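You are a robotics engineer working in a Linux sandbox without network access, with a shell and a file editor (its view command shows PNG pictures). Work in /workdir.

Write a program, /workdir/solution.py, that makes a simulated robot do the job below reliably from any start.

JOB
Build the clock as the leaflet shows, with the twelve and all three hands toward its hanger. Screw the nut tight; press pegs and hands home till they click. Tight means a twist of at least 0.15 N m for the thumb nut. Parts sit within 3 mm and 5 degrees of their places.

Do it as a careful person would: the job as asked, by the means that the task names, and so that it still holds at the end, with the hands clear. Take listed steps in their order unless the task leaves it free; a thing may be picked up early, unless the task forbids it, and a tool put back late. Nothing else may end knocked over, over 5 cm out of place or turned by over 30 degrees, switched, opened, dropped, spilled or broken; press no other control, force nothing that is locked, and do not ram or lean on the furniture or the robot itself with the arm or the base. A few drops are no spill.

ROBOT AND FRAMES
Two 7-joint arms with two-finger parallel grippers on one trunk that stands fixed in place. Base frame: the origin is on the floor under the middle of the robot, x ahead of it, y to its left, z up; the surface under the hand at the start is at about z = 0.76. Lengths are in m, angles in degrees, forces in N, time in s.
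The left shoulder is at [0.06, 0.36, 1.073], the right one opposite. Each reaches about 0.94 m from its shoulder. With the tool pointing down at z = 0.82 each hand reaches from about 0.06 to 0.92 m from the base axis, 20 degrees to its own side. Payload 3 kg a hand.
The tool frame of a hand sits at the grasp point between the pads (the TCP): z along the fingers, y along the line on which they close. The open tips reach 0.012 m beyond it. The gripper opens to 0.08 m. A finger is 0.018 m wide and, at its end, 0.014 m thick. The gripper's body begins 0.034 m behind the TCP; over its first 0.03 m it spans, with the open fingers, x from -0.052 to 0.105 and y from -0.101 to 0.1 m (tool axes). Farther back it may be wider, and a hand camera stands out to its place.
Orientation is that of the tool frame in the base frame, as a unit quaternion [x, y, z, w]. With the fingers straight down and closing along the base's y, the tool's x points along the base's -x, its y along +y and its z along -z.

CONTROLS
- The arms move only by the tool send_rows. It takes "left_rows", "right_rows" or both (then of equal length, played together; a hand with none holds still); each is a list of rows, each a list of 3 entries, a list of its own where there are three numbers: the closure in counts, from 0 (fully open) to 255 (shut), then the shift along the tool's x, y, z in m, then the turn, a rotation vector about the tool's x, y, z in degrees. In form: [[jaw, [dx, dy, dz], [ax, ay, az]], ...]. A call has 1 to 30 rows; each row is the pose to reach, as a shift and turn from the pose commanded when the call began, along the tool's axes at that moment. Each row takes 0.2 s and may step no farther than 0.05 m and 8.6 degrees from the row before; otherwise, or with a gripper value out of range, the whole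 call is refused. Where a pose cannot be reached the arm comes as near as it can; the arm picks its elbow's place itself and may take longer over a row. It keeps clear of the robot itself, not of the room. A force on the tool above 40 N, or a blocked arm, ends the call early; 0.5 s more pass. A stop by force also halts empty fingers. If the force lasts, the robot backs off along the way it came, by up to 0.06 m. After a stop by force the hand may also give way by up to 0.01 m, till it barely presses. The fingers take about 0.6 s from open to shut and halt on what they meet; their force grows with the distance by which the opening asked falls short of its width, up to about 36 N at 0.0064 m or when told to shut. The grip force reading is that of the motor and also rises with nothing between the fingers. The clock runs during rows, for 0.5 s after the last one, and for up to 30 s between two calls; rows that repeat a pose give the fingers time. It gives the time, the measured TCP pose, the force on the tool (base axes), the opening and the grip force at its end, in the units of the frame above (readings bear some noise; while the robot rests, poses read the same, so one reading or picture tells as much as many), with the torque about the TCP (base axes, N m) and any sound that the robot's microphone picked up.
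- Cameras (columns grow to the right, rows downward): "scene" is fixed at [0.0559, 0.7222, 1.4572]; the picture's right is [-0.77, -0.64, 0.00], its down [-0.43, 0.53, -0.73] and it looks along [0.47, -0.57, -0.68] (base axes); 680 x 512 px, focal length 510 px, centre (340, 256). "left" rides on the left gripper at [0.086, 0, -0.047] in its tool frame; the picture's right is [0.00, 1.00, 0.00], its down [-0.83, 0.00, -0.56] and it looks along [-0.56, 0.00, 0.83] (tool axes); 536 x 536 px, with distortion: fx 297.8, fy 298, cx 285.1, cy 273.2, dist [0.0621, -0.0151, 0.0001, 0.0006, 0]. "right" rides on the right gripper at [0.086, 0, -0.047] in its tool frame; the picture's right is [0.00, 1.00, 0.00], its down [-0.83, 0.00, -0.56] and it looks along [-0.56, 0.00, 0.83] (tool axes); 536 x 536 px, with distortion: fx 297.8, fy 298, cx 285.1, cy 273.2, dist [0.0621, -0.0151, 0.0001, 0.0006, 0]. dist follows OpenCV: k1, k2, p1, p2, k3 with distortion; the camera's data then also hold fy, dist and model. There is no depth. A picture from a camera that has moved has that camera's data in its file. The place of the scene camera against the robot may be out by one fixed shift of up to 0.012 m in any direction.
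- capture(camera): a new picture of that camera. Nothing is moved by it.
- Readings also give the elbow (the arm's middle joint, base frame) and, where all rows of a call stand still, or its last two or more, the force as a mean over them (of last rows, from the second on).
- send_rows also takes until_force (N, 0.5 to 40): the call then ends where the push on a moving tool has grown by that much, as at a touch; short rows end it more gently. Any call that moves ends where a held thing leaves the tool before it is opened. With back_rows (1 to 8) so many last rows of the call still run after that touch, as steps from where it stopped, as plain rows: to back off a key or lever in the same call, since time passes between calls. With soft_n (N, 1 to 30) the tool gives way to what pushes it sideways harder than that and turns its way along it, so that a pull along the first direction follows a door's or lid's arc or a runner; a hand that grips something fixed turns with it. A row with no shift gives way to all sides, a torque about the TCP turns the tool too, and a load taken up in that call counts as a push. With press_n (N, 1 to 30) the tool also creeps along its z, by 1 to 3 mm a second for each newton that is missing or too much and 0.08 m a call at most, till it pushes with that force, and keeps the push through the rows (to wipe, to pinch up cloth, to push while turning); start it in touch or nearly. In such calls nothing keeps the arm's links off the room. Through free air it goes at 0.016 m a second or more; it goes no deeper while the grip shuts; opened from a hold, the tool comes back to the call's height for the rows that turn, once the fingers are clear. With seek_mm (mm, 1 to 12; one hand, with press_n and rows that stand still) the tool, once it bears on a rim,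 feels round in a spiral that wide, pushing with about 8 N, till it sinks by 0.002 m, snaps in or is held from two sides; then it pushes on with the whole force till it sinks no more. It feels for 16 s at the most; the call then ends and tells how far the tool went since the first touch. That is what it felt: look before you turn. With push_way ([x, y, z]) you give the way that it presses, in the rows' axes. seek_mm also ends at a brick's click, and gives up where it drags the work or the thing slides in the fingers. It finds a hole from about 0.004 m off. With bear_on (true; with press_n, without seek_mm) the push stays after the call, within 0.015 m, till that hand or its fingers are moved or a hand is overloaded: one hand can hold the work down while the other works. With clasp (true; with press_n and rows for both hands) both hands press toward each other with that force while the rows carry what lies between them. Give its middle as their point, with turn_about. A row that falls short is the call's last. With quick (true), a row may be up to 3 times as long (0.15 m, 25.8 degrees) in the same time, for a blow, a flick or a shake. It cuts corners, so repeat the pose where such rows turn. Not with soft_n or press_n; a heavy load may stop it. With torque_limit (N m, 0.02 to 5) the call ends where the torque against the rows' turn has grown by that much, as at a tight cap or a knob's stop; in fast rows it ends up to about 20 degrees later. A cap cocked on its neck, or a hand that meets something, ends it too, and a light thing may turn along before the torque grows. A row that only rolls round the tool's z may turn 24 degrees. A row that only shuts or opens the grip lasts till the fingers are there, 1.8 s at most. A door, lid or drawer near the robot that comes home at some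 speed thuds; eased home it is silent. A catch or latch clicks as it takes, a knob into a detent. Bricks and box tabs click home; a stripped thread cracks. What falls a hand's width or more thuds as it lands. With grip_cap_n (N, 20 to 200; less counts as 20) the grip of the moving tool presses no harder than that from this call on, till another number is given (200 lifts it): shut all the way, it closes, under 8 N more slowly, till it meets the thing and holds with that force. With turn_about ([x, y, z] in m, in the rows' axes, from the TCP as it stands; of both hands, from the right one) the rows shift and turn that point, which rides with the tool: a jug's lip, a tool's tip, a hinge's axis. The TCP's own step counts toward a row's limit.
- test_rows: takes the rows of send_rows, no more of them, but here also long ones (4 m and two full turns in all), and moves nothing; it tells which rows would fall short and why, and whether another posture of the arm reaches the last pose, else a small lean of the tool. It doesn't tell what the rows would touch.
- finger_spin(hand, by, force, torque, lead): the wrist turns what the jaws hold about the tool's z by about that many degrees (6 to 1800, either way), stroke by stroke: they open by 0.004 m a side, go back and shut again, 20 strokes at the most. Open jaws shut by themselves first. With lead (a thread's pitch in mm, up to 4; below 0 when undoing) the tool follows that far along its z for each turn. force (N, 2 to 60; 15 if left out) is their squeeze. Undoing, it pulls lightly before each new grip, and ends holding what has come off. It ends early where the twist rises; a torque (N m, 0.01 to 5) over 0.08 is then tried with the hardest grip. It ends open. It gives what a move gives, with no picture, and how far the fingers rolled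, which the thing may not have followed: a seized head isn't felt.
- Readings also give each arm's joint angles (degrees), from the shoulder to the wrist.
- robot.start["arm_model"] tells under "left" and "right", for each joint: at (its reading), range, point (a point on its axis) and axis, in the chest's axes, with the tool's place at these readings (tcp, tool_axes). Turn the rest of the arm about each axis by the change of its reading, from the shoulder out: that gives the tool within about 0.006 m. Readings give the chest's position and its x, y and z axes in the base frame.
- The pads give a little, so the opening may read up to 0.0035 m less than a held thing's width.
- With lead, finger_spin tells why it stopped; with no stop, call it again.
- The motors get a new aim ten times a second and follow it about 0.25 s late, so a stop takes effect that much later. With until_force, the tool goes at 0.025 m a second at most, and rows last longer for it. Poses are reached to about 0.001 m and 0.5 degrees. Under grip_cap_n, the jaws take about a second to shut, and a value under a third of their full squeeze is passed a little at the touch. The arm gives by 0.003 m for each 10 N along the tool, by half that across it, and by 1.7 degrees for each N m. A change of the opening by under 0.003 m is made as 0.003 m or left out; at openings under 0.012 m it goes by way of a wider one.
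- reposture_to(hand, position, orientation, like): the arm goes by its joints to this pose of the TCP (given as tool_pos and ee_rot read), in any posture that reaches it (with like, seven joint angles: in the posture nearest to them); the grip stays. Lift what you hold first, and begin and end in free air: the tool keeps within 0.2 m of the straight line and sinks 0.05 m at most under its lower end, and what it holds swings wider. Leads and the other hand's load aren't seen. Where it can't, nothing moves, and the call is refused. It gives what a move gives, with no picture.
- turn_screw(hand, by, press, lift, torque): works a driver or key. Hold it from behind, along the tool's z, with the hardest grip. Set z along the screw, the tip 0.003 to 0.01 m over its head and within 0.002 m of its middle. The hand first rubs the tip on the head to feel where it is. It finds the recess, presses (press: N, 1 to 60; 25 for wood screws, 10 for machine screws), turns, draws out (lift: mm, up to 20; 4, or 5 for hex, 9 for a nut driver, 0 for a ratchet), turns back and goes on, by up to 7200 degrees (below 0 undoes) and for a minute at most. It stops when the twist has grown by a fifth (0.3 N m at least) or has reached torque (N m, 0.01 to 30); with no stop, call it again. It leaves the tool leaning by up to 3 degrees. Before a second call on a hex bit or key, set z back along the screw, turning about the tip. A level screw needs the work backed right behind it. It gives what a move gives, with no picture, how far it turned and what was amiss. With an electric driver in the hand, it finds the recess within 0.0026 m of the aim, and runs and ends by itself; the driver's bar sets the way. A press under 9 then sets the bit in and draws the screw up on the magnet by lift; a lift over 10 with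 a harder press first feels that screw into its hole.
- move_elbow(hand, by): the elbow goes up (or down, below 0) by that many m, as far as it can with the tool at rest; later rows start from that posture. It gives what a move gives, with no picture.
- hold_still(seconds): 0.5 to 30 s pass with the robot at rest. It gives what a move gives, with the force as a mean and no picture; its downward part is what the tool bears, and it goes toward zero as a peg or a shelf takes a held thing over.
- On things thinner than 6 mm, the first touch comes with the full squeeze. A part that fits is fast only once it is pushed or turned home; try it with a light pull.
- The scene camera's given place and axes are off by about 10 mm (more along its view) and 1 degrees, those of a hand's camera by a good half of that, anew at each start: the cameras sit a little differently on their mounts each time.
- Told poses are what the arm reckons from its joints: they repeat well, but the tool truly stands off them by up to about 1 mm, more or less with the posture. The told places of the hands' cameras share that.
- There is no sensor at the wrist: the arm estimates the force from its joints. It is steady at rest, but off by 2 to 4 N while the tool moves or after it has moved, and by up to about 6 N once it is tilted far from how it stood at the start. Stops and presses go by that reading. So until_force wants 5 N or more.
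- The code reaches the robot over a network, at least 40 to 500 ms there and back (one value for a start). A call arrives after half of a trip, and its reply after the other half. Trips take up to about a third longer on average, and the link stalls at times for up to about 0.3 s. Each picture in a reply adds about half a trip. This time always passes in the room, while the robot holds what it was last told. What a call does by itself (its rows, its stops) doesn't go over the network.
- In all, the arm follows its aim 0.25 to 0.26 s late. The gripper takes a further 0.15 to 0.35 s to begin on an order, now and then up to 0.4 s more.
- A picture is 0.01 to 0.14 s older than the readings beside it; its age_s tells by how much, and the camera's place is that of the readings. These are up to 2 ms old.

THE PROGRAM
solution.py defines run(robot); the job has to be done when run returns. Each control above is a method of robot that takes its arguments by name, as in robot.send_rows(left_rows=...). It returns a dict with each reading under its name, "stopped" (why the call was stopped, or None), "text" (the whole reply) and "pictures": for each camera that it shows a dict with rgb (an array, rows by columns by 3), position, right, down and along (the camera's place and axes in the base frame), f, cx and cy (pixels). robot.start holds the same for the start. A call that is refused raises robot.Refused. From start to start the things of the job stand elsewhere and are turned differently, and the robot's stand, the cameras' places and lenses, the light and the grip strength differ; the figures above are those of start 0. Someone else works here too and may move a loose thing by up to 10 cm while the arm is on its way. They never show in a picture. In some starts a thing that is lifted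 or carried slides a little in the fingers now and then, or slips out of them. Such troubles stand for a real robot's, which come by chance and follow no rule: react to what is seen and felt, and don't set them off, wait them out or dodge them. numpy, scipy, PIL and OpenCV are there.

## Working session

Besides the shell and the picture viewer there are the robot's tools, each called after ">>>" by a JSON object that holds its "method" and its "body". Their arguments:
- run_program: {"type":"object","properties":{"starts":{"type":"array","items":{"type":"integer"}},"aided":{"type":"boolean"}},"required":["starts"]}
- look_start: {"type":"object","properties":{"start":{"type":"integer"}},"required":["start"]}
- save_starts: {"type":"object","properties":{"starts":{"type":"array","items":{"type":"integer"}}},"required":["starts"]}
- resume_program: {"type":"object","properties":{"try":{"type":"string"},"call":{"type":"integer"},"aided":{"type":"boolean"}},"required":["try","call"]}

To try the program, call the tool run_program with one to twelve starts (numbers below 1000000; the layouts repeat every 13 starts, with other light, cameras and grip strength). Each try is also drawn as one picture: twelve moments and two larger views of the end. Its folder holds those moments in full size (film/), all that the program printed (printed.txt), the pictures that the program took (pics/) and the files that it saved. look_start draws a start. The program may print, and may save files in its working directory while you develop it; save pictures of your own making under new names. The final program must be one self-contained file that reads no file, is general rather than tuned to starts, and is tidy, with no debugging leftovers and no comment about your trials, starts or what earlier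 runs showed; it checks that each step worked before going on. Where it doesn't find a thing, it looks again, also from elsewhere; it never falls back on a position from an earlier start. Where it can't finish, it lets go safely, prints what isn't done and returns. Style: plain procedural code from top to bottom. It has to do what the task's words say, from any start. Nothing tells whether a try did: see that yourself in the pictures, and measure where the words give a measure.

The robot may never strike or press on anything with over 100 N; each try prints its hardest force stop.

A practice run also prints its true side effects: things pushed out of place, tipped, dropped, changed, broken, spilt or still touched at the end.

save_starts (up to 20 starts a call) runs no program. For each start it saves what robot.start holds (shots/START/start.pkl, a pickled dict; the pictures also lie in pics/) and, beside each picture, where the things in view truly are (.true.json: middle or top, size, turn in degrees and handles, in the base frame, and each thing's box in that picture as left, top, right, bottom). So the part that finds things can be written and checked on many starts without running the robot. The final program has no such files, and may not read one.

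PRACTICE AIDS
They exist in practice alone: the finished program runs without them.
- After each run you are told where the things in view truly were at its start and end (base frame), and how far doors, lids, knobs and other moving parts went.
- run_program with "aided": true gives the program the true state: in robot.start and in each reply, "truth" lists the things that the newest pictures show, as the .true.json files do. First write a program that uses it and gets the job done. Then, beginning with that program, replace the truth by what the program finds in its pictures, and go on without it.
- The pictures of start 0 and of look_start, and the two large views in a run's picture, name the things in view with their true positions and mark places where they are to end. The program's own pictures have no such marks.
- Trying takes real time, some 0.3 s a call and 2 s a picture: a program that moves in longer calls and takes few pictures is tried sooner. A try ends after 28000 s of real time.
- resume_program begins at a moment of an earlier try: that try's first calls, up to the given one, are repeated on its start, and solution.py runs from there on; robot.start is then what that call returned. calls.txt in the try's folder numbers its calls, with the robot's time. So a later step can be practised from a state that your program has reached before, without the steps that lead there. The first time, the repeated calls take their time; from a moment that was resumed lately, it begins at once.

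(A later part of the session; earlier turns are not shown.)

View /workdir/runs/049_start228/film.png

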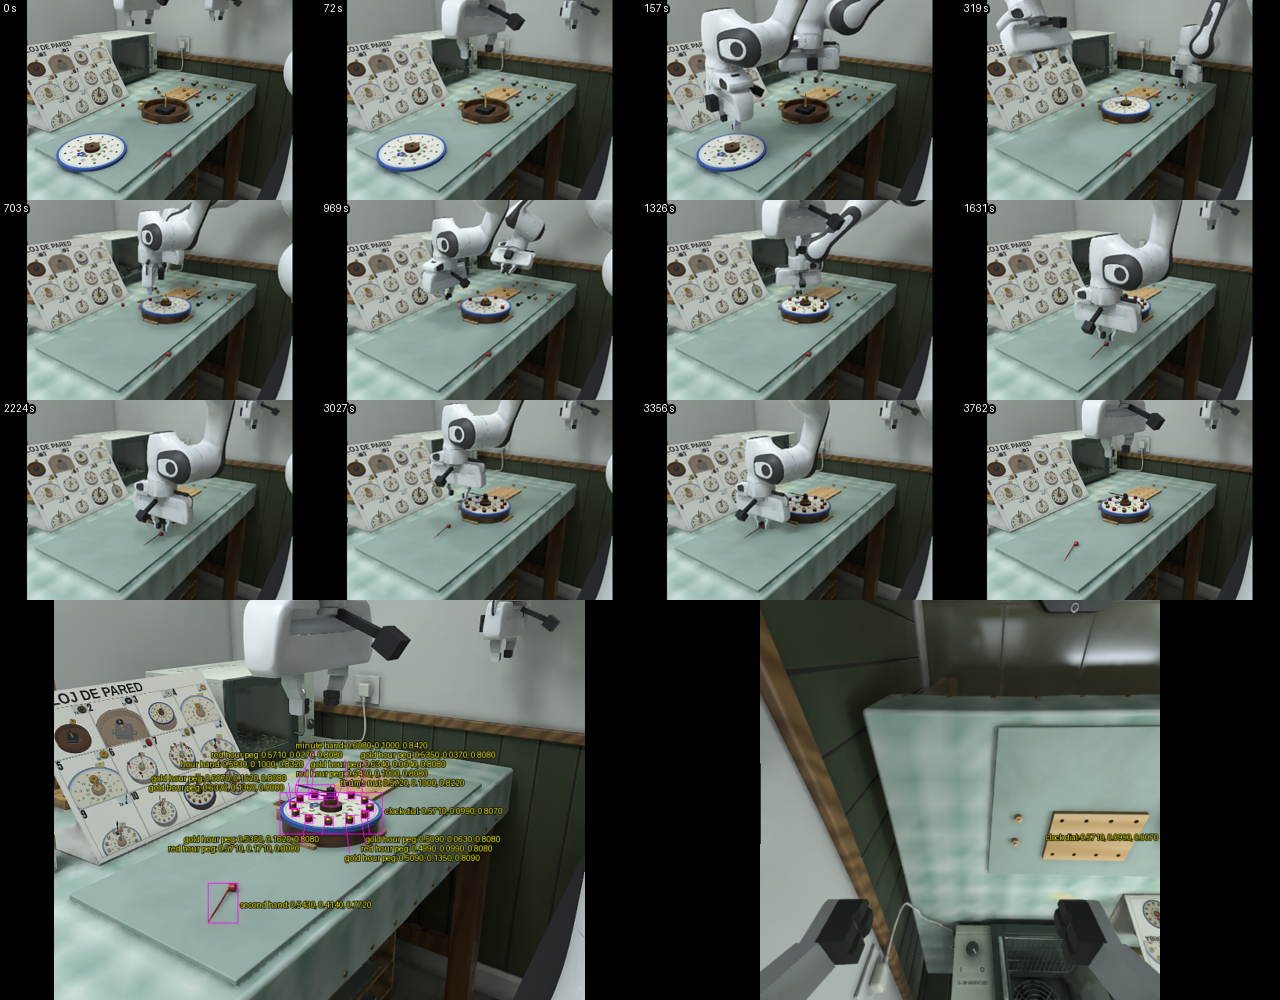

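View /workdir/runs/049_start233/film.png

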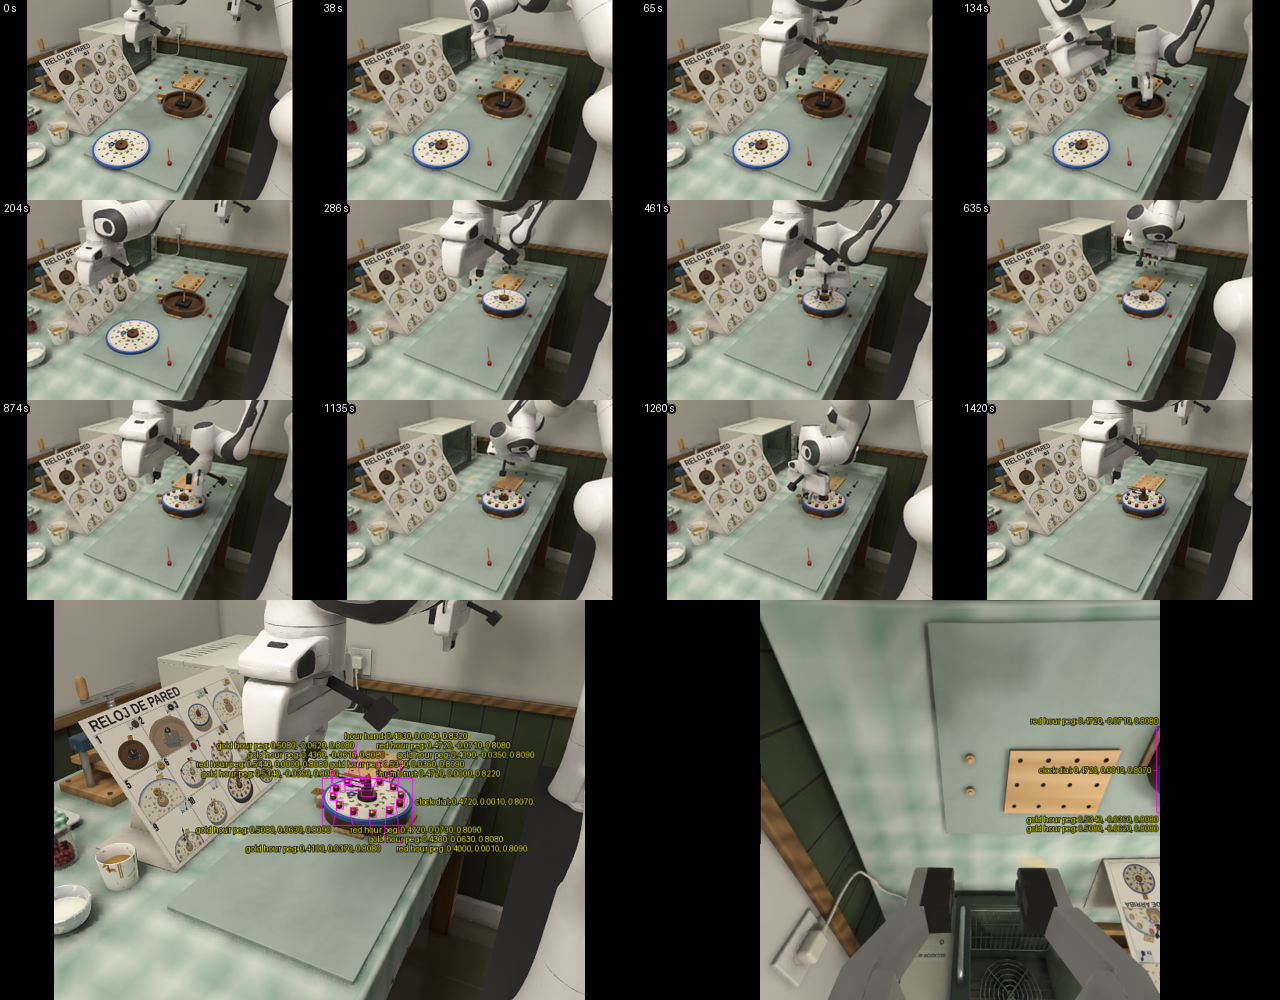

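```bash
cd /workdir; sed -n 11,232p dev/src/g_steps.py; sed -n 331,355p dev/src/g_steps.py; sed -n 523,600p dev/src/g_steps.py
```

```text
def views_of_clock(arm, swing=0):
    """A slanting and a steep picture of the shaft by an empty hand, which stays over it."""
    over = at_height(board['shaft'], SHAFT_TOP + 0.035)
    yaw = heading(-arms[arm]['aim'][:, 0]) + swing
    slanting = look_from(arm, [(over, attitude(yaw + extra)) for extra in (0, 30, -30, 60, -60, 90, -90, 180)])
    if not slanting:
        raise Setback(f'the {arm} hand cannot look at the clock')
    move(arm, over - arms[arm]['aim'] @ [0.05, 0, 0.03])
    return [slanting, look(arm)]


def darker_disc(view, centre):
    """How sharply the rubber washer's rim shows round a point, black on black as it is."""
    ways = np.array([turn(Z, bearing) @ X for bearing in range(0, 360, 6)])
    colours, _ = sample(view, centre + ways[:, None] * np.array([[0.0075], [0.011], [0.015], [0.0185]]))
    steps = np.diff(np.log(colours.sum(-1) + 10))
    return np.median(steps[:, 1] - (steps[:, 0] + steps[:, 2]) / 2)


def seen_on_shaft(name, views):
    """The pose in which a part sits on the shaft, home or not; None if it is not there."""
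    kind, shaft = KINDS[name], board['shaft']
    if name == 'dial':
        pose = dial_on_shaft(views)
        return pose if pose and norm(level(pose[0] - shaft)) < 0.005 else None
    if name == 'rubber washer':
        centre = shaft + SEATS[name] * Z
        return (centre, np.eye(3)) if sum(darker_disc(view, centre) for view in views) > 0.07 else None
    shape, pointer = kind['shape'], name in POINTERS
    fits = []
    for step in (0.001, 0.0005):
        patches = [make_patch(view, shaft + SEATS[name] * Z, kind['colour'], reach_of(shape) + 0.02, step)
                   for view in views]
        for patch in patches:
            if not pointer:
                screen_off(patch, [lathe((4, 47), (4, 59), (2, 83))], shaft, np.eye(3))
            for other in POINTERS[:POINTERS.index(name)] if pointer else ():
                if KINDS[other]['colour'] == kind['colour']:
                    screen_off(patch, KINDS[other]['shape'], *board['fitted'][other])
        starts = fits or [(shaft + height * Z, turn(Z, yaw)) for yaw in range(0, 360, 4 if pointer else 360)
                          for height in np.arange(SEATS[name], SEATS[name] + 0.017, 0.004)]
        start = min(starts, key=lambda pose: np.sum(mismatch(patches, shape, *pose) ** 2))
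        fits = [fit_pose(patches, shape, *start, [0.0003, 0.0003, 0.005, 2, 2, 10 * pointer])[:2]]
    high_enough = height_of(fits[0][0]) > SEATS[name] - 0.0035
    return fits[0] if high_enough and overlap(patches, shape, *fits[0]) > 0.5 else None


def see_held_dial(view):
    load = arms[view['arm']]['load']
    face = view['at'] + view['axes'] @ load['at'] - 0.005 * Z
    axes = turn(Z, heading(view['axes'] @ load['axes'][:, 0]))
    face, axes, _, count = fit_holes([view], DIAL_HOLES, face, axes, [0.002, 0.001, 0.001, 0, 0, 10], (0.016, 0.003))
    if count >= 3:
        load.update(at=view['axes'].T @ (face + 0.005 * Z - view['at']), axes=view['axes'].T @ axes)


def load_height(arm):
    return height_of(arms[arm]['at'] + arms[arm]['axes'] @ arms[arm]['load']['at'])


def feel_in(arm, force, width):
    """Press down and feel round for the hole."""
    check_load(stand(arm, 3, press_n=force, seek_mm=width))


def hold_over_shaft(arm, gap):
    """Bring the load this far over the shaft's tip; the dial and the hands face the hanger."""
    load, axes = arms[arm]['load'], arms[arm]['aim']
    if load['kind'] == 'dial' or load['kind'] in POINTERS:
        axes = turn(Z, heading(board['hanger']) - heading(axes @ load['axes'][:, 0])) @ axes
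    underside = np.concatenate(KINDS[load['kind']]['shape'])[:, 2].min()
    at = at_height(board['shaft'], SHAFT_TOP + gap - underside) - axes @ load['at']
    carry(arm, at, axes=axes, step=0.01 + gap)


def lower_onto_shaft(arm, height):
    """Thread the load on the shaft and bring its middle down to about this height."""
    load = arms[arm]['load']
    name = load['kind']
    plan = plan_placing(arm, load, board['shaft'])
    if not plan:
        raise Setback(f'the {arm} hand cannot bring the {name} to the shaft')
    axes = plan[0]
    travel(arm, plan[1], axes)
    near = look(arm)
    if name == 'dial':
        see_held_dial(near)
    else:
        see_load(near)
        carry(arm, arms[arm]['at'] - axes @ [0.045, 0, 0.01])
        views = [near, look(arm)]
        if not (locate_shaft(views) or locate_shaft(views, 0.015)):
            raise Setback('the shaft is not where it was')
    hold_over_shaft(arm, 0.02)
    if name in POINTERS:
        see_load(look(arm))
    hold_over_shaft(arm, 0.003)
    offset = arms[arm]['aim'] @ load['at']
    height = max(height, LOWEST_OVER_SHAFT + offset[2])
    if name == 'brass washer':
        height = max(height, DIAL_HUB_TOP + FINGER_TIP + 0.0015 + offset[2])
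    for _ in range(3):
        carry(arm, at_height(arms[arm]['at'], height - offset[2]), step=0.003, until_force=6)
        if load_height(arm) < height + 0.003:
            return
        if name == 'dial' or name in POINTERS:
            feel_in(arm, 9, 2)
        else:
            nudge(arm)
    if load_height(arm) > height + 0.003:
        raise Setback(f'the {name} does not go down the shaft')


def nudge(arm):
    """Work a washer or the nut past a step of the shaft, on which it rests off centre."""
    start = arms[arm]['at']
    for yaw in (0, 180, 90, 270):
        aside = start + turn(Z, yaw) @ arms[arm]['aim'][:, 0] * 0.0012
        carry(arm, aside + 0.002 * Z)
        if not carry(arm, aside - 0.004 * Z, step=0.002, until_force=6)['stopped']:
            return


def leave_shaft(arm):
    let_go(arm, float(reading(arm, 'finger_gap')) + 0.014)
    move(arm, at_height(arms[arm]['at'], SHAFT_TOP + 0.035), step=0.02)


def inspect_shaft(name, arm):
    """Look at the clock, from a second side in case of glare. Returns the part's pose on the shaft, or None."""
    for swing in (0, 75):
        views = views_of_clock(arm, swing)
        if KINDS[name]['colour'] != 'gold':
            locate_shaft(views)
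        pose = seen_on_shaft(name, views)
        if pose:
            return pose
    return None


def find_on_shaft(name, arm):
    pose = inspect_shaft(name, arm)
    if not pose:
        raise Setback(f'the {name} is not on the shaft')
    return pose


def bring_to_shaft(name, height, again):
    """Fetch a part and thread it on, unless it has landed there before. Returns the arm."""
    if again:
        arm = board['last arm']
        if inspect_shaft(name, arm):
            return arm
    arm = board['last arm'] = fetch(name, board['shaft'])
    lower_onto_shaft(arm, height)
    return arm


def close_on_shaft(arm, at, opening, yaws):
    """Bring the open fingers down round a part on the shaft, to a TCP position."""
    present = heading(-arms[arm]['aim'][:, 0])
    over = at_height(at, SHAFT_TOP + 0.03)
    set_opening(arm, opening)
    if not look_from(arm, [(over, attitude(yaw)) for yaw in sorted(yaws, key=lambda yaw: abs(wrap(yaw - present)))]):
        raise Setback(f'the {arm} hand cannot reach the shaft')
    move(arm, over)
    move(arm, at, step=0.004, until_force=TOUCH)


def press_from_above(arm, top, opening, yaws):
    """Push a part home with the finger tips. Returns whether it clicked."""
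    clicks = robot_state['clicks']
    close_on_shaft(arm, top + (FINGER_TIP - 0.001) * Z, opening, yaws)
    if robot_state['clicks'] == clicks:
        stand(arm, 8, press_n=PRESS + 6)
    move(arm, at_height(arms[arm]['at'], SHAFT_TOP + 0.035), step=0.02)
    return robot_state['clicks'] > clicks


def turn_to_hanger(arm, name, pose):
    """Grip the dial or a hand that sits loose on the shaft and turn it toward the hanger."""
    at, axes = pose
    error = wrap(heading(board['hanger']) - heading(axes[:, 0]))
    yaws = range(0, 360, 15) if name == 'dial' else heading(axes[:, 0]) + np.array([22.5, -22.5, 157.5, -157.5])
    grip = at_height(board['shaft'], height_of(at) + 0.011)
    yaws = [yaw for yaw in yaws if posture_for(arm, grip, attitude(yaw + error)) is not None]
    close_on_shaft(arm, grip, KINDS[name]['width'] + 0.012, yaws)
    if fingers_close_on(arm, KINDS[name]['width']):
        move(arm, arms[arm]['at'], turn(Z, error) @ arms[arm]['aim'], torque_limit=0.3)
    leave_shaft(arm)


def off_hanger(pose):
    return abs(wrap(heading(pose[1][:, 0]) - heading(board['hanger'])))


def fit_washer(name, again):
    arm = bring_to_shaft(name, SEATS[name] + 0.003, again)
    if arms[arm]['load']:
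        leave_shaft(arm)
    board['fitted'][name] = find_on_shaft(name, arm)


def fit_dial(name, again):
    lies_loose = any(part['kind'] == name for part in parts)
    arm = bring_to_shaft(name, SEATS[name] - 0.0005, again and not lies_loose)
    if arms[arm]['load']:
        leave_shaft(arm)
    for _ in range(4):
        pose = seen_on_shaft(name, views_of_clock(arm))
        if not pose:
            raise Setback('the dial is not on the shaft')
        if height_of(pose[0]) > SEATS[name] + 0.002:
            press_from_above(arm, pose[0] + 0.005 * Z, 0.016, range(0, 360, 30))
        elif off_hanger(pose) > 1.5:
            turn_to_hanger(arm, name, pose)
        else:
            board['fitted'][name] = pose
            board.update(face=pose[0] - 0.005 * Z, twelve=heading(pose[1][:, 0]))
            return
    raise Setback('the dial does not sit as it should')

def press_hand(name, again):
    clicks = board.setdefault(f'clicks before {name}', robot_state['clicks'])
    arm = bring_to_shaft(name, SEATS[name] + 0.001, again)
    load = arms[arm]['load']
    if load:
        if robot_state['clicks'] == clicks:
            check_load(stand(arm, 8, press_n=PRESS))
        leave_shaft(arm)
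    for leeway in (1.5, 2, 2.5, 3, 3):
        pose = find_on_shaft(name, arm)
        if robot_state['clicks'] > clicks:
            board['fitted'][name] = pose
            if off_hanger(pose) > 5:
                print(f'The {name} is fast, but {off_hanger(pose):.0f} degrees off the hanger.')
            return
        if off_hanger(pose) > leeway:
            turn_to_hanger(arm, name, pose)
        else:
            top = at_height(board['shaft'], SEATS[name] + KINDS[name]['height'] / 2)
            press_from_above(arm, top, 0 if name == 'second hand' else 0.008, range(0, 360, 30))
    raise Setback(f'the {name} does not click home')


# ---------------------------------------------------------------- the hour pegs

def clear_hands():
    """Lift both hands off the work and lay down whatever they hold."""
    for arm in ARMS:
        if 'at' in board and height_of(arms[arm]['at']) < SHAFT_TOP + 0.02:
            if not arms[arm]['load']:
                set_opening(arm, min(float(reading(arm, 'finger_gap')) + 0.008, FULL_OPENING))
            check_load(back_off(arm, min(0.07, SHAFT_TOP + 0.03 - height_of(arms[arm]['at']))))
        if arms[arm]['load']:
            put_down(arm)


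def draw_back(_, again):
    clear_hands()
    for arm in ARMS:
        if not any(step_aside(arm, rest) for rest in rest_postures(arm)):
            move(arm, arms[arm]['at'] + 0.1 * Z)


def attempt(step, subject):
    """Do a step; after a setback clear the hands, look everything over and try again."""
    for count in range(ATTEMPTS):
        try:
            if count:
                clear_hands()
            if count and step not in (take_stock, draw_back):
                list_parts(look_over())
            step(subject, count > 0)
            return True
        except (Setback, ArithmeticError, LookupError, TypeError, ValueError, cv2.error) as trouble:
            print(f'Setback: {trouble}.')
    return False


def run(robot):
    start_up(robot)
    steps = [('finding the parts', take_stock, None), ('securing the pegs at the edge', secure_edge_pegs, None),
             ('rubber washer', fit_washer, 'rubber washer'), ('dial', fit_dial, 'dial'),
             ('brass washer', fit_washer, 'brass washer'), ('nut', screw_nut, 'nut')]
    steps += [(f'peg {hour}', set_peg, hour) for hour in (12, 3, 6, 9, 1, 2, 4, 5, 7, 8, 10, 11)]
    steps += [(name, press_hand, name) for name in POINTERS]
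    while steps and attempt(*steps[0][1:]):
        steps.pop(0)
    attempt(draw_back, None)
    print('Not done: ' + ', '.join(step[0] for step in steps) + '.' if steps else 'The clock is built.')
```

```bash
cd /workdir; sed -n 1,150p dev/src/f_grip.py; sed -n 200,385p dev/src/f_grip.py; sed -n 486,600p dev/src/f_grip.py
```

```text
# ---------------------------------------------------------------- choosing a grip

HALF_GRIP = 0.0125      # at this depth the fingers leave half of a hub free for the other hand
STEM_MIDDLE = 0.0085    # from the middle of a peg's head
HEAD_ROOM = 0.0035      # the fingers come down beside a stem this far from its head
PAD_GIVE, RUBBER_GIVE = 0.004, 0.007
AWKWARD = 17            # rather than by a grip of this cost, a part is moved by a shove
# For each yaw of the tool, half the length and half the breadth of the shut finger tips.
SHUT_TIPS = ((0, 0.009, 0.014), (90, 0.014, 0.009), (180, 0.009, 0.014), (270, 0.014, 0.009))


def grips_from_above(part):
    """Grips on a part that stands or lies flat, as (cost, use, axes, point held, width, depths)."""
    name, axis = part['kind'], part['axes'][:, 2] * (-1 if part.get('upside down') else 1)
    kind = KINDS[name]
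    square = align(-Z, -np.sign(axis[2]) * axis)
    depths = {'dial': (0.011, 0.012), 'rubber washer': (0.008, 0.0095, 0.0113),
              'brass washer': (0.009, 0.0105, 0.0118)}.get(name, (0.009, 0.0105, 0.012, 0.0135))
    for count in range(24):
        yaw, ready, cost = 15 * count, axis[2] > np.cos(np.radians(9)) or name == 'dial', 0
        if name in POINTERS:
            # A hub is eight-sided and lies still in the fingers only by its flats.
            from_blade = 22.5 + yaw
            yaw, ready = heading(part['axes'][:, 0]) + from_blade, ready and count % 3 == 0
            cost = 2 * (abs(wrap(from_blade, 180)) > 45) + 0.5 * (abs(wrap(from_blade)) < 90)
        if axis[2] < 0 and (name == 'nut' or name in POINTERS and count % 3 == 0):
            yield cost, 'turn over', square @ attitude(yaw), part['at'], kind['width'], (HALF_GRIP,)
        if 'peg' in name and axis[2] < 0:
            yield 0, 'hand over', square @ attitude(yaw), part['at'] - STEM_MIDDLE * axis, STEM_WIDTH, (0.0095,)
        for pitch in (0, 20, -15, 35):
            yield (cost + abs(pitch) / 15, 'fit' if ready and pitch == 0 else 'shift',
                   square @ attitude(yaw, pitch), part['at'], kind['width'], depths)


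def grips_from_the_side(part):
    """Grips on a part whose axis lies level, in the same form."""
    kind, at, axis = KINDS[part['kind']], part['at'], part['axes'][:, 2]
    peg = 'peg' in part['kind']
    depths = (0.0072, 0.0085, 0.0095, 0.0105)
    for yaw in (heading(axis), heading(axis) + 180):
        for pitch in (0, -12, 10, 25):
            for roll in (0, -12, 12, -22, 22):
                cost, axes = abs(pitch) / 15 + abs(roll) / 10, attitude(yaw, pitch, roll)
                if peg:
                    # The pads' edges hold the stem. The other hand can take a head that points away.
                    stem = at - STEM_MIDDLE * axis - 0.0065 * np.sign(axis @ axes[:, 0]) * axes[:, 0]
                    use = 'hand over' if -16 < peg_lean(axes.T @ axis) < 13 else 'shift'
                    yield cost, use, axes, stem, STEM_WIDTH, depths
                if part['kind'] not in POINTERS:
                    yield cost + 0.5, 'shift', axes, at, kind['width'], (*depths, 0.012, 0.013)
                for skew in (-30, 30) if peg and abs(roll) < 20 else ():
                    yield cost + 4, 'shift', attitude(yaw + skew, pitch, roll), at, 0.0165, (0.0085, 0.012)
            ends = (at - 0.0035 * axis, PEG_LENGTH, (0.0065, 0.009, 0.0115)) if peg else (
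                at, kind['height'], (0.0065, 0.009, 0.012, 0.0145))
            for skew in (0, -20, 20) if peg else (0,):
                yield (abs(pitch) / 15 + peg + abs(skew) / 5, 'shift', attitude(yaw + 90 + skew, pitch), *ends)


def peg_lean(axis):
    """The slope of a peg in the tool frame: 0 with its head away from the camera, -90 with it ahead."""
    return np.degrees(np.arctan2(-axis[2], -axis[0]))


def grip_options(part, shift_only):
    """Every grip on a part, the least awkward first."""
    options = []
    styles = grips_from_above(part) if abs(part['axes'][2, 2]) > 0.75 else grips_from_the_side(part)
    for cost, use, axes, point, width, depths in styles:
        centred = width == STEM_WIDTH or part['kind'] == 'dial'
        slide = HEAD_ROOM * part['axes'][:, 2] * (width == STEM_WIDTH)
        for aside in (0,) if centred else (0, -0.0035, 0.0035, -0.006, 0.006):
            purpose = 'shift' if aside or shift_only else use
            for depth in depths:
                for spare, squeeze in ((0.008, 0), (0.005, 1)):
                    options.append({
                        'cost': (cost + 6 * (purpose == 'shift') + 300 * abs(aside)
                                 + 400 * (depth - depths[0]) + squeeze + (purpose == 'shift' and centred)),
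                        'use': purpose, 'axes': axes, 'at': point - axes @ [aside, 0, depth] - slide,
                        'slide': slide, 'width': width, 'opening': width + spare})
    return sorted(options, key=lambda option: option['cost'])


def crowding(points, axes, solids):
    """A cost for how close these points of the gripper come to other things on their way there."""
    if axes[2, 2] > -0.99:
        points = np.r_[points, points - 0.012 * axes[:, 2], points - 0.03 * axes[:, 2]]
    room, furniture = clearances(points, solids), room_to_furniture(points)
    if room.min() < -0.002 or furniture < FURNITURE_LEEWAY:
        return np.inf
    beside = solids[:, 5] > height_of(points).min()
    return (5000 * max(0, -room.min()) + 500 * max(0, 0.003 - room[beside].min(initial=1))
            + 120 * max(0, 0.025 - furniture))


def solids_near(at, target=None):
    solids = obstacles(target)
    return solids[outline_distance(to_board(at), solids) < 0.14]


def effort(arm, joints):
    """A cost for a posture: far off, stretched out, near a joint's end, or where no way led before."""
    low, high = np.transpose(robot_state['model'][arm]['range'])
    spare = np.minimum(joints - low, high - joints).min()
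    blocked = sum(which == arm and norm(level(at - forward(arm, joints)[0])) < 0.1 for which, at in board['blocked'])
    return (np.abs(joints - reading(arm, 'joint angles')).max() / 150 + max(0, 15 - spare) / 10
            + max(0, 120 - joints[3]) / 40 + abs(joints[2]) / 25 + 3 * min(blocked, 3))


def hold_of(part, grip):
    """How the part will lie in the tool frame once the pads have squared it."""
    at, axes = grip['axes'].T @ (part['at'] - grip['at']), grip['axes'].T @ part['axes']
    axis = axes[:, 2]
    if abs(axis[1]) > 0.7:
        squared = align(axis, np.sign(axis[1]) * Y)
    else:
        squared, at = align(axis, unit(axis * [1, 0, 1])), at * [1, 0, 1]
    lying = align(part['axes'][:, 2], np.sign(part['axes'][2, 2]) * Z if abs(part['axes'][2, 2]) > 0.75
                  else unit(level(part['axes'][:, 2])))
    return {'kind': part['kind'], 'at': at, 'axes': squared @ axes, 'width': grip['width'],
            'resting': lying @ grip['axes']}


def plan_grip(part, goal, shift_only, before=None):
    """The best grip of either arm on a part that is to end at `goal`, or None; ties go to the one before."""
    solids = solids_near(part['at'], part)
    best, postures = {'cost': np.inf}, {}
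    for option in grip_options(part, shift_only):
        if option['cost'] >= best['cost']:
            break
        at, axes = option['at'], option['axes']
        swept = np.r_[gripper_points(option['opening']) @ axes.T + at,
                      gripper_points(option['width']) @ axes.T + at + option['slide']]
        cost = option['cost'] + crowding(swept, axes, solids)
        cost += sum(1 + 1.5 * alike(option, old, 0.006, 10)
                    for old in board['failed grips'] if alike(option, old, 0.006, 50))
        cost += before is not None and not alike(option, before, np.inf, 10)
        for arm in ARMS if cost < best['cost'] else ():
            key = (arm, axes.tobytes(), option['use'])
            if key not in postures:
                postures[key] = posture_for(arm, at, axes)
                if (postures[key] is None or posture_for(arm, at - 0.05 * axes[:, 2], axes) is None
                        or option['use'] == 'fit' and not plan_placing(arm, hold_of(part, option), goal)):
                    postures[key] = None
            if postures[key] is not None and cost + effort(arm, postures[key]) < best['cost']:
                best = {**option, 'arm': arm, 'cost': cost + effort(arm, postures[key])}
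    return best if 'arm' in best else None


def look_again_at_dial(dial, views):
    dial.update(find_dial(views, dial))
    if not dial['twelve known']:
        raise Setback('the dial is not where it was')


def look_again(part, views):
    """Bring a part and its neighbours up to date. Views from before it moved are dropped."""
    colour = KINDS[part['kind']]['colour']
    others = [other for other in parts if other is not part and other['kind'] != 'dial']
    for half in (0.025, 0.13):
        found = [each for each in find_parts(views[-1:], [colour], part['at'], half)
                 if all(norm(each['at'] - other['at']) > 0.009 for other in others)]
        if found:
            break
    else:
        forget(part)
        raise Setback(f'the {part["kind"]} is not where it was')
    newest = min(found, key=lambda each: norm(each['at'] - part['at']))
    both = identify(views, colour, newest['at']) if len(views) > 1 else None
    if not both or both['quality'] < newest['quality'] - 0.15 and norm(newest['at'] - part['at']) > 0.003:
        del views[:-1]
        both = newest
    part.update(both, looks=part.get('looks', 0) + 1)
    for other in others:
        if norm(other['at'] - part['at']) < 0.05 and other['kind'] not in POINTERS:
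            again = identify(views, KINDS[other['kind']]['colour'], other['at'])
            if again and again['kind'] == other['kind'] and norm(again['at'] - other['at']) < 0.007:
                other.update(again)


def approach(part, goal, shift_only=False):
    """Look at a part from far and near over its grip, till the plan holds. Returns the grip, or None."""
    if part.get('twelve known') is False:
        find_twelve(part)
    views = []
    grip = plan_grip(part, goal, shift_only)
    for _ in range(6):
        if not grip or grip['cost'] > AWKWARD and plan_shove(part):
            return None
        arm, at, axes = grip['arm'], grip['at'], grip['axes']
        steps_back = ((0.06, 0.09), (0.03, 0.11), (0, 0.09), (0, 0.05))
        if part['kind'] == 'dial':
            views, steps_back = [], ((0.09, 0.16), (0.05, 0.16), *steps_back)
        poses = [(at - axes @ [aside, 0, back], axes) for aside, back in steps_back]
        far = look_from(arm, poses) or look_from(arm, poses + [(at + 0.05 * Z, axes)], FURNITURE_LEEWAY)
        if not far:
            raise Setback(f'there is no room to look at the {part["kind"]}')
        views.append(far)
        for near in (False, True):
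            if near:
                raised = grip['at'] - 0.07 * grip['axes'][:, 2]
                if norm(level(raised - arms[arm]['at'])) > 0.01:
                    move(arm, raised, grip['axes'], grip['opening'] + 0.012, step=0.03)
                move(arm, grip['at'] - 0.035 * grip['axes'][:, 2], grip['axes'], grip['opening'], until_force=12)
                views.append(look(arm))
            try:
                (look_again_at_dial if part['kind'] == 'dial' else look_again)(part, views)
            except Setback:
                # Glare may hide the part from this side, so the next grip is to come from another.
                board['failed grips'].append(grip)
                raise
            before, grip = grip, plan_grip(part, goal, shift_only, grip)
            if not grip or grip['arm'] != arm or not alike(grip, before, 0.012 if near else 0.03, 12 if near else 32):
                break
        else:
            return grip
        if near:
            back_off(arm, 0.04)
    raise Setback(f'the {part["kind"]} does not keep its place')


def fingers_close_on(arm, width, squash=0):
    """Shut the fingers. Returns whether they meet a thing of this width; the pads give a little."""
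    return -PAD_GIVE - squash < set_opening(arm, 0) - width < 0.0016


def pick_up(part, grip):
    """Go down from the last look, grip the part and lift it."""
    arm, at, axes = grip['arm'], grip['at'], grip['axes']
    move(arm, at - 0.02 * axes[:, 2], axes, grip['opening'], step=0.01)
    lies_low = 'washer' in part['kind'] and height_of(part['at']) < ground_height(part['at']) + 0.003
    blocked = reach_in(arm, at - 0.003 * lies_low * axes[:, 2]) > 0.002
    if lies_low and not blocked:
        # For a good hold on the thin rim, the finger tips feel their way down to the ground.
        move(arm, at + 0.004 * axes[:, 2], step=0.002, until_force=TOUCH)
    held_at = arms[arm]['at'] + grip['slide']
    if grip['slide'].any() and not blocked:
        # Half shut, the fingers go along the stem till their edges lie against the head.
        set_opening(arm, STEM_WIDTH + 0.003)
        move(arm, arms[arm]['at'] + 1.3 * grip['slide'], step=0.002, until_force=6)
    if blocked or not fingers_close_on(arm, grip['width'], RUBBER_GIVE * (part['kind'] == 'rubber washer')):
        board['failed grips'].append(grip)
        set_opening(arm, grip['opening'])
        raise Setback(f'the fingers did not close on the {part["kind"]}')
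    width = min(grip['width'], float(reading(arm, 'finger_gap')) + PAD_GIVE)
    arms[arm]['load'] = hold_of(part, {**grip, 'at': held_at, 'width': width})
    forget(part)
    carry(arm, arms[arm]['at'] - 0.04 * axes[:, 2], step=0.02)


def see_load(view):
    """Measure how the part lies in the fingers; it may have slid."""
    load = arms[view['arm']]['load']
    kind = KINDS[load['kind']]
    at, axes = view['at'] + view['axes'] @ load['at'], view['axes'] @ load['axes']
    middle, half, slack = at, reach_of(kind['shape']) + 0.008, [0.0005, 0.0003, 0.001, 0, 2, 0]
    if load['kind'] in POINTERS:
        # One picture does not tell a blade's tilt from its heading, and the heading is what counts.
        middle, half, slack[4:] = at + 0.52 * half * axes[:, 0], 0.55 * half, [0, 5]
    patches = [make_patch(view, middle, kind['colour'], half, 0.0005)]
    at, axes, _ = fit_pose(patches, kind['shape'], at, axes, slack, view['axes'])
    if overlap(patches, kind['shape'], at, axes) > 0.6:
        load.update(at=view['axes'].T @ (at - view['at']), axes=view['axes'].T @ axes)


def free_spots(near, room):
    """Places on the mat with this much room round them, the nearest first; none lately tried."""
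    local = grid_points(np.arange(MAT_EDGE + 0.055, 0.09, 0.015), np.arange(-0.16, 0.6, 0.015), [0])
    local = local[outline_distance(local, obstacles()[2:]).min(1) > room]
    spots = local @ board['axes'].T + board['at']
    for tried in board['tried places'][-3:]:
        spots = spots[norm(level(spots - tried), axis=1) > 0.03]
    return spots[np.argsort(norm(spots - near, axis=1))]


def put_down(arm):
    """Lay the load on a free piece of the mat, the way up that suits the next grip."""
    load = arms[arm]['load']
    name, shape = load['kind'], KINDS[load['kind']]['shape']
    rise = (load['resting'] @ load['axes'])[2, 2]
    topple = rise < -0.75 if 'peg' in name else abs(rise) < 0.75
    opening = 0.045 if topple else load['width'] + 0.01
    outline = np.concatenate(shape) @ load['axes'].T + load['at']
    solids = obstacles()
    room = 0.1 if name == 'dial' else 0.06 if topple else 0.04
    for spot in free_spots(arms[arm]['at'], room)[::3][:25]:
        plans = []
        for spin in range(0, 360, 30):
            axes = turn(Z, spin) @ load['resting']
            lowest = min((outline @ axes[2]).min(), (gripper_points(opening) @ axes[2]).min() - 0.0005)
            at = spot - level(axes @ load['at']) - lowest * Z
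            placed = {'kind': name, 'at': at + axes @ load['at'], 'axes': axes @ load['axes']}
            feet = np.array(part_solids(placed))[:, :2]
            if (outline_distance(feet, solids[2:]).min() < 0.015 or outline_distance(feet, [MAT]).max() > -0.015
                    or crowding(gripper_points(opening) @ axes.T + at + 0.001 * Z, axes, solids) > 1):
                continue
            joints = posture_for(arm, at + 0.04 * Z, axes)
            if joints is not None and posture_for(arm, spot + 0.02 * Z, attitude(0)) is not None:
                stem_away = 'peg' in name and -placed['axes'][:, 2] @ board['axes'][:, 0] > -0.3
                plans.append((effort(arm, joints) + 2 * stem_away, at, axes, joints, placed))
        if plans:
            break
    else:
        raise Setback(f'there is no free place for the {name}')
    _, at, axes, joints, placed = min(plans, key=lambda plan: plan[0])
    travel(arm, joints, axes)
    carry(arm, at + 0.012 * Z, step=0.02)
    # A touch would jolt the mat and could set other pegs rolling.
    carry(arm, at + 0.0015 * Z, step=0.004, until_force=TOUCH)
    let_go(arm, opening)
    if topple:
        placed['at'] = tip_over(arm, placed)
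    move(arm, arms[arm]['at'] + 0.05 * Z)
    parts.append(placed)


def let_go(arm, opening):
    arms[arm]['load'] = None
    set_opening(arm, opening)


def tip_over(arm, part):
    """Push over a part that stands on its rim or on its head. Returns about where it lands."""
    kind, axis, closing = KINDS[part['kind']], part['axes'][:, 2], unit(level(arms[arm]['aim'][:, 1]))
    if 'peg' in part['kind']:
        way, height, half = -np.sign(closing @ board['axes'][:, 0] + 1e-6) * closing, 0.015, STEM_WIDTH / 2
    else:
        way, height, half = -unit(level(axis)), max(kind['height'] + 0.0015, kind['width'] / 2), kind['height'] / 2
    start = at_height(part['at'], height + FINGER_TIP)
    move(arm, start, align(arms[arm]['aim'][:, 2], -Z) @ arms[arm]['aim'])
    sweep = 0.0225 - half + (1.25 if 'peg' in part['kind'] else 0.75) * kind['width']
    move(arm, start + way * sweep, step=0.004, until_force=TOUCH)
    return at_height(part['at'] + way * 0.85 * kind['width'], kind['height'] / 2)


        work_free(part)


def taking_pose(giver):
    """The tool pose in which the other hand takes the load.

    It takes a peg by the head, from the side, and anything else face to face.
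    """
    state = arms[giver]
    load = state['load']
    if 'peg' in load['kind']:
        along = -load['axes'][:, 2]
        closing = unit(along * along[1] - Y)
        at, axes = load['at'] - 0.009 * along, np.c_[np.cross(closing, along), closing, along]
    else:
        at, axes = np.array([load['at'][0], 0, 2 * FINGER_TIP + 0.0008]), turn(X, 180)
    return at, axes


def hand_over(giver):
    """Pass the load to the other hand: a peg to be held by its head, another part turned over."""
    taker, load = OTHER[giver], arms[giver]['load']
    name, width = load['kind'], KINDS[load['kind']]['width']
    yaw = heading(board['axes'][:, 0]) - 90 * SIDE[giver]
    lean = peg_lean(load['axes'][:, 2]) if 'peg' in name else -90
    meeting = from_board(0, -0.035, 0.1) if lean > -45 else from_board(0, 0.04, 0.16)
    axes = attitude(yaw, lean / 2 - 45)
    offset, relative = taking_pose(giver)
    waiting = meeting + axes @ (offset - 0.085 * relative[:, 2])
    postures = [posture_for(arm, at, way, (-20, 0, -40))
                for arm, at, way in ((giver, meeting, axes), (taker, waiting, axes @ relative))]
    if any(joints is None for joints in postures):
        raise Setback('the hands cannot meet over the tray')
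    travel(giver, postures[0], axes)
    travel(taker, postures[1], axes @ relative, company=True)
    see_load(look(giver))
    offset, relative = taking_pose(giver)
    at, axes = arms[giver]['at'] + arms[giver]['axes'] @ offset, arms[giver]['axes'] @ relative
    move(taker, at - 0.04 * axes[:, 2], axes, width + 0.012)
    look(taker)
    move(taker, at - 0.025 * axes[:, 2])
    missing = reach_in(taker, at)
    if missing:
        back_off(taker, 0.0008)
    if missing > 0.0025 or not fingers_close_on(taker, width):
        set_opening(taker, width + 0.012)
        check_load(back_off(taker, 0.07))
        raise Setback(f'the {taker} hand could not take the {name}')
    let_go(giver, load['width'] + 0.014)
    arms[taker]['load'] = {'kind': name, 'at': relative.T @ (load['at'] - offset), 'width': width,
                           'axes': relative.T @ load['axes'], 'resting': attitude(0)}
    carry(taker, at - 0.07 * axes[:, 2], step=0.025)
    return taker


def next_candidate(name):
    """The handiest part of this kind, or else one that looks much like it and is least examined."""
    for closely in (False, True, None):
        same = [part for part in parts if part['kind'] == name]
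        similar = [part for part in parts if part['kind'] == LOOK_ALIKES.get(name) and part.get('looks', 0) < 2]
        if same or similar:
            return max(same, key=handiness) if same else min(similar, key=lambda part: part['quality'])
        if closely is not None:
            list_parts(look_over(closely))
    raise Setback(f'no {name} is in sight')


def fetch(name, goal):
    """Get a part of this kind into the fingers, the right way up. Returns the arm."""
    for _ in range(9):
        part = next_candidate(name)
        board['tried places'].append(part['at'])
        failures = sum(norm(level(old['at'] - part['at'])) < 0.025 for old in board['failed grips'])
        grip = None if failures > 2 and plan_shove(part) else approach(part, goal)
        if not grip:
            work_free(part)
            continue
        if part['kind'] != name:
            back_off(grip['arm'], 0.04)
            continue
        pick_up(part, grip)
        if grip['use'] == 'fit':
            return grip['arm']
        if grip['use'] == 'hand over':
            return hand_over(grip['arm'])
        put_down(hand_over(grip['arm']) if grip['use'] == 'turn over' else grip['arm'])
    raise Setback(f'the {name} does not come to lie the right way up')


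def handiness(part):
    """Higher for a part that has dropped on the dial, stands upright, lies free and is untried."""
    others = [norm(other['at'] - part['at']) for other in parts if other is not part]
    visits = sum(norm(spot - part['at']) < 0.008 for spot in board['tried places'])
    return (4 * (height_of(part['at']) > DIAL_FACE) + (part['axes'][2, 2] > 0.9) / 2 + 10 * min([0.05] + others)
            + 2 * part.get('quality', 2) - visits)
```

```bash
cd /workdir; cat dev/pm.py; ls runs/049_start228/pics | grep png | sed -n 150,215p | tr '\n' ' '; echo; ls runs/049_start233/pics | grep png | tail -32 | tr '\n' ' '; echo; grep -n capture runs/049_start233/calls.txt | tail -30 | cut -c1-100; head -3 runs/049_start233/calls.txt | cut -c1-300
```

```text
# pm.py run n n ... -> /tmp/o.png montage of the program's pictures
import sys,glob,cv2,numpy as np
ims=[]
for n in sys.argv[2:]:
    f=glob.glob(f'/workdir/runs/{sys.argv[1]}/pics/{int(n):03d}_*.png')[0]
    im=cv2.resize(cv2.imread(f),(400,400),interpolation=cv2.INTER_AREA); cv2.putText(im,f.split('/')[-1][:-4],(5,20),0,0.6,(0,0,255),2); ims.append(im)
while len(ims)%4: ims.append(0*ims[0])
cv2.imwrite('/tmp/o.png',np.vstack([np.hstack(ims[i:i+4]) for i in range(0,len(ims),4)]))
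1645_left.png 164_right.png 1658_left.png 1661_left.png 1675_left.png 1678_left.png 1691_left.png 1694_left.png 169_left.png 1707_left.png 1710_left.png 171_left.png 1723_left.png 1726_left.png 1739_left.png 1742_left.png 174_right.png 1755_left.png 1758_left.png 176_right.png 1774_right.png 1776_right.png 1779_right.png 1783_left.png 1785_left.png 1787_right.png 1789_right.png 178_right.png 1791_right.png 1793_right.png 1796_left.png 1799_left.png 180_right.png 1812_left.png 1815_left.png 1828_left.png 182_right.png 1831_left.png 1844_left.png 1847_left.png 184_right.png 1860_left.png 1863_left.png 186_right.png 1877_left.png 1880_left.png 1893_left.png 1896_left.png 189_right.png 1909_left.png 1912_left.png 191_right.png 1925_left.png 1928_left.png 1943_right.png 1945_right.png 1947_right.png 194_right.png 1951_left.png 1953_left.png 1955_right.png 1957_right.png 1959_right.png 1961_right.png 1964_left.png 1967_left.png 
659_right.png 668_right.png 670_left.png 677_left.png 680_left.png 690_right.png 693_right.png 700_right.png 702_right.png 704_right.png 711_right.png 713_right.png 715_right.png 718_right.png 726_right.png 728_right.png 730_right.png 737_right.png 739_right.png 742_right.png 750_right.png 752_right.png 755_right.png 761_right.png 763_right.png 766_right.png 769_right.png 775_right.png 778_right.png 780_right.png 787_right.png 789_right.png 
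619:619 1240.8 s capture
626:626 1251.9 s capture
629:629 1255.7 s capture
638:638 1272.9 s capture
641:641 1277.5 s capture
648:648 1289.6 s capture
650:650 1291.5 s capture
652:652 1293.4 s capture
659:659 1305.3 s capture
661:661 1307.2 s capture
663:663 1310.1 s capture
666:666 1314.8 s capture
673:673 1326.6 s capture
675:675 1328.5 s capture
677:677 1330.4 s capture
684:684 1341.7 s capture
686:686 1343.6 s capture
689:689 1347.2 s capture
697:697 1357.6 s capture
699:699 1359.5 s capture
702:702 1363.5 s capture
708:708 1372.8 s capture
710:710 1374.7 s capture
713:713 1381.0 s capture
716:716 1385.8 s capture
722:722 1396.3 s capture
724:724 1398.2 s capture
726:726 1400.1 s capture
733:733 1410.5 s capture
735:735 1412.5 s capture
1 0.9 s send_rows
2 2.0 s send_rows
3 4.9 s reposture_to
```

```bash
cd /workdir; ls runs/049_start228/pics | grep png | sort -n | sed -n 150,200p | tr '\n' ' '; echo; sed -n 595,668p runs/049_start233/calls.txt | cut -c1-140 | tr '\n' ';'; python dev/pm.py 049_start233 668 677 680 690 693 700 702 704 711 713 715 718; cp /tmp/o.png /tmp/o233.png; python dev/pm.py 049_start228 $(ls runs/049_start228/pics | grep png | sort -n | tail -16 | cut -d_ -f1); cp /tmp/o.png /tmp/o228.png; ls runs/049_start228 runs/049_start228/pics | head -20
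```

```text
720_left.png 729_right.png 732_right.png 742_right.png 744_left.png 752_left.png 755_left.png 764_right.png 767_right.png 774_right.png 776_right.png 778_right.png 787_right.png 789_right.png 791_right.png 795_right.png 802_right.png 804_right.png 806_right.png 815_right.png 817_right.png 819_left.png 822_left.png 836_left.png 839_left.png 853_left.png 856_left.png 869_left.png 872_left.png 885_left.png 888_left.png 902_left.png 905_left.png 918_left.png 921_left.png 934_left.png 937_left.png 950_left.png 954_left.png 970_right.png 972_right.png 974_right.png 978_left.png 980_left.png 982_right.png 984_right.png 986_right.png 988_right.png 991_left.png 994_left.png 1008_left.png 
595 1185.2 s send_rows;596 1188.7 s reposture_to;597 1191.9 s reposture_to;598 1192.2 s capture;599 1194.8 s reposture_to;600 1195.2 s capture;601 1209.2 s reposture_to;602 1209.6 s capture;603 1213.8 s reposture_to;604 1217.6 s reposture_to;605 1218.0 s capture;606 1219.8 s send_rows;607 1222.1 s send_rows;608 1222.5 s capture;609 1224.4 s send_rows;610 1226.2 s send_rows;611 1227.5 s send_rows;612 1229.0 s send_rows;613 1230.4 s send_rows;614 1231.7 s send_rows;615 1234.2 s reposture_to;616 1238.0 s reposture_to;617 1238.4 s capture;618 1240.4 s send_rows;619 1240.8 s capture;620 1242.0 s send_rows;621 1243.9 s send_rows;622 1245.4 s send_rows;623 1246.7 s send_rows;624 1248.2 s send_rows;625 1251.5 s reposture_to;626 1251.9 s capture;627 1253.6 s send_rows;628 1255.3 s send_rows;629 1255.7 s capture;630 1257.0 s send_rows;631 1258.1 s send_rows;632 1259.7 s send_rows;633 1262.4 s send_rows;634 1264.5 s send_rows;635 1265.8 s send_rows;636 1268.6 s reposture_to;637 1272.5 s reposture_to;638 1272.9 s capture;639 1274.9 s send_rows;640 1277.1 s send_rows;641 1277.5 s capture;642 1280.0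 s send_rows;643 1281.8 s send_rows;644 1283.3 s send_rows;645 1284.8 s send_rows;646 1287.8 s reposture_to;647 1289.2 s reposture_to;648 1289.6 s capture;649 1291.1 s send_rows;650 1291.5 s capture;651 1293.0 s send_rows;652 1293.4 s capture;653 1295.0 s send_rows;654 1297.9 s send_rows;655 1300.4 s send_rows;656 1302.3 s send_rows;657 1303.8 s send_rows;658 1305.0 s reposture_to;659 1305.3 s capture;660 1306.8 s send_rows;661 1307.2 s capture;662 1309.7 s reposture_to;663 1310.1 s capture;664 1312.1 s send_rows;665 1314.4 s send_rows;666 1314.8 s capture;667 1317.4 s send_rows;668 1319.3 s send_rows;runs/049_start228:
calls.txt
film
film.png
pics
printed.txt
solution.py

runs/049_start228/pics:
000_left.json
000_left.png
000_right.json
000_right.png
000_scene.json
000_scene.png
006_right.json
006_right.png
009_right.json
009_right.png
012_right.json
```

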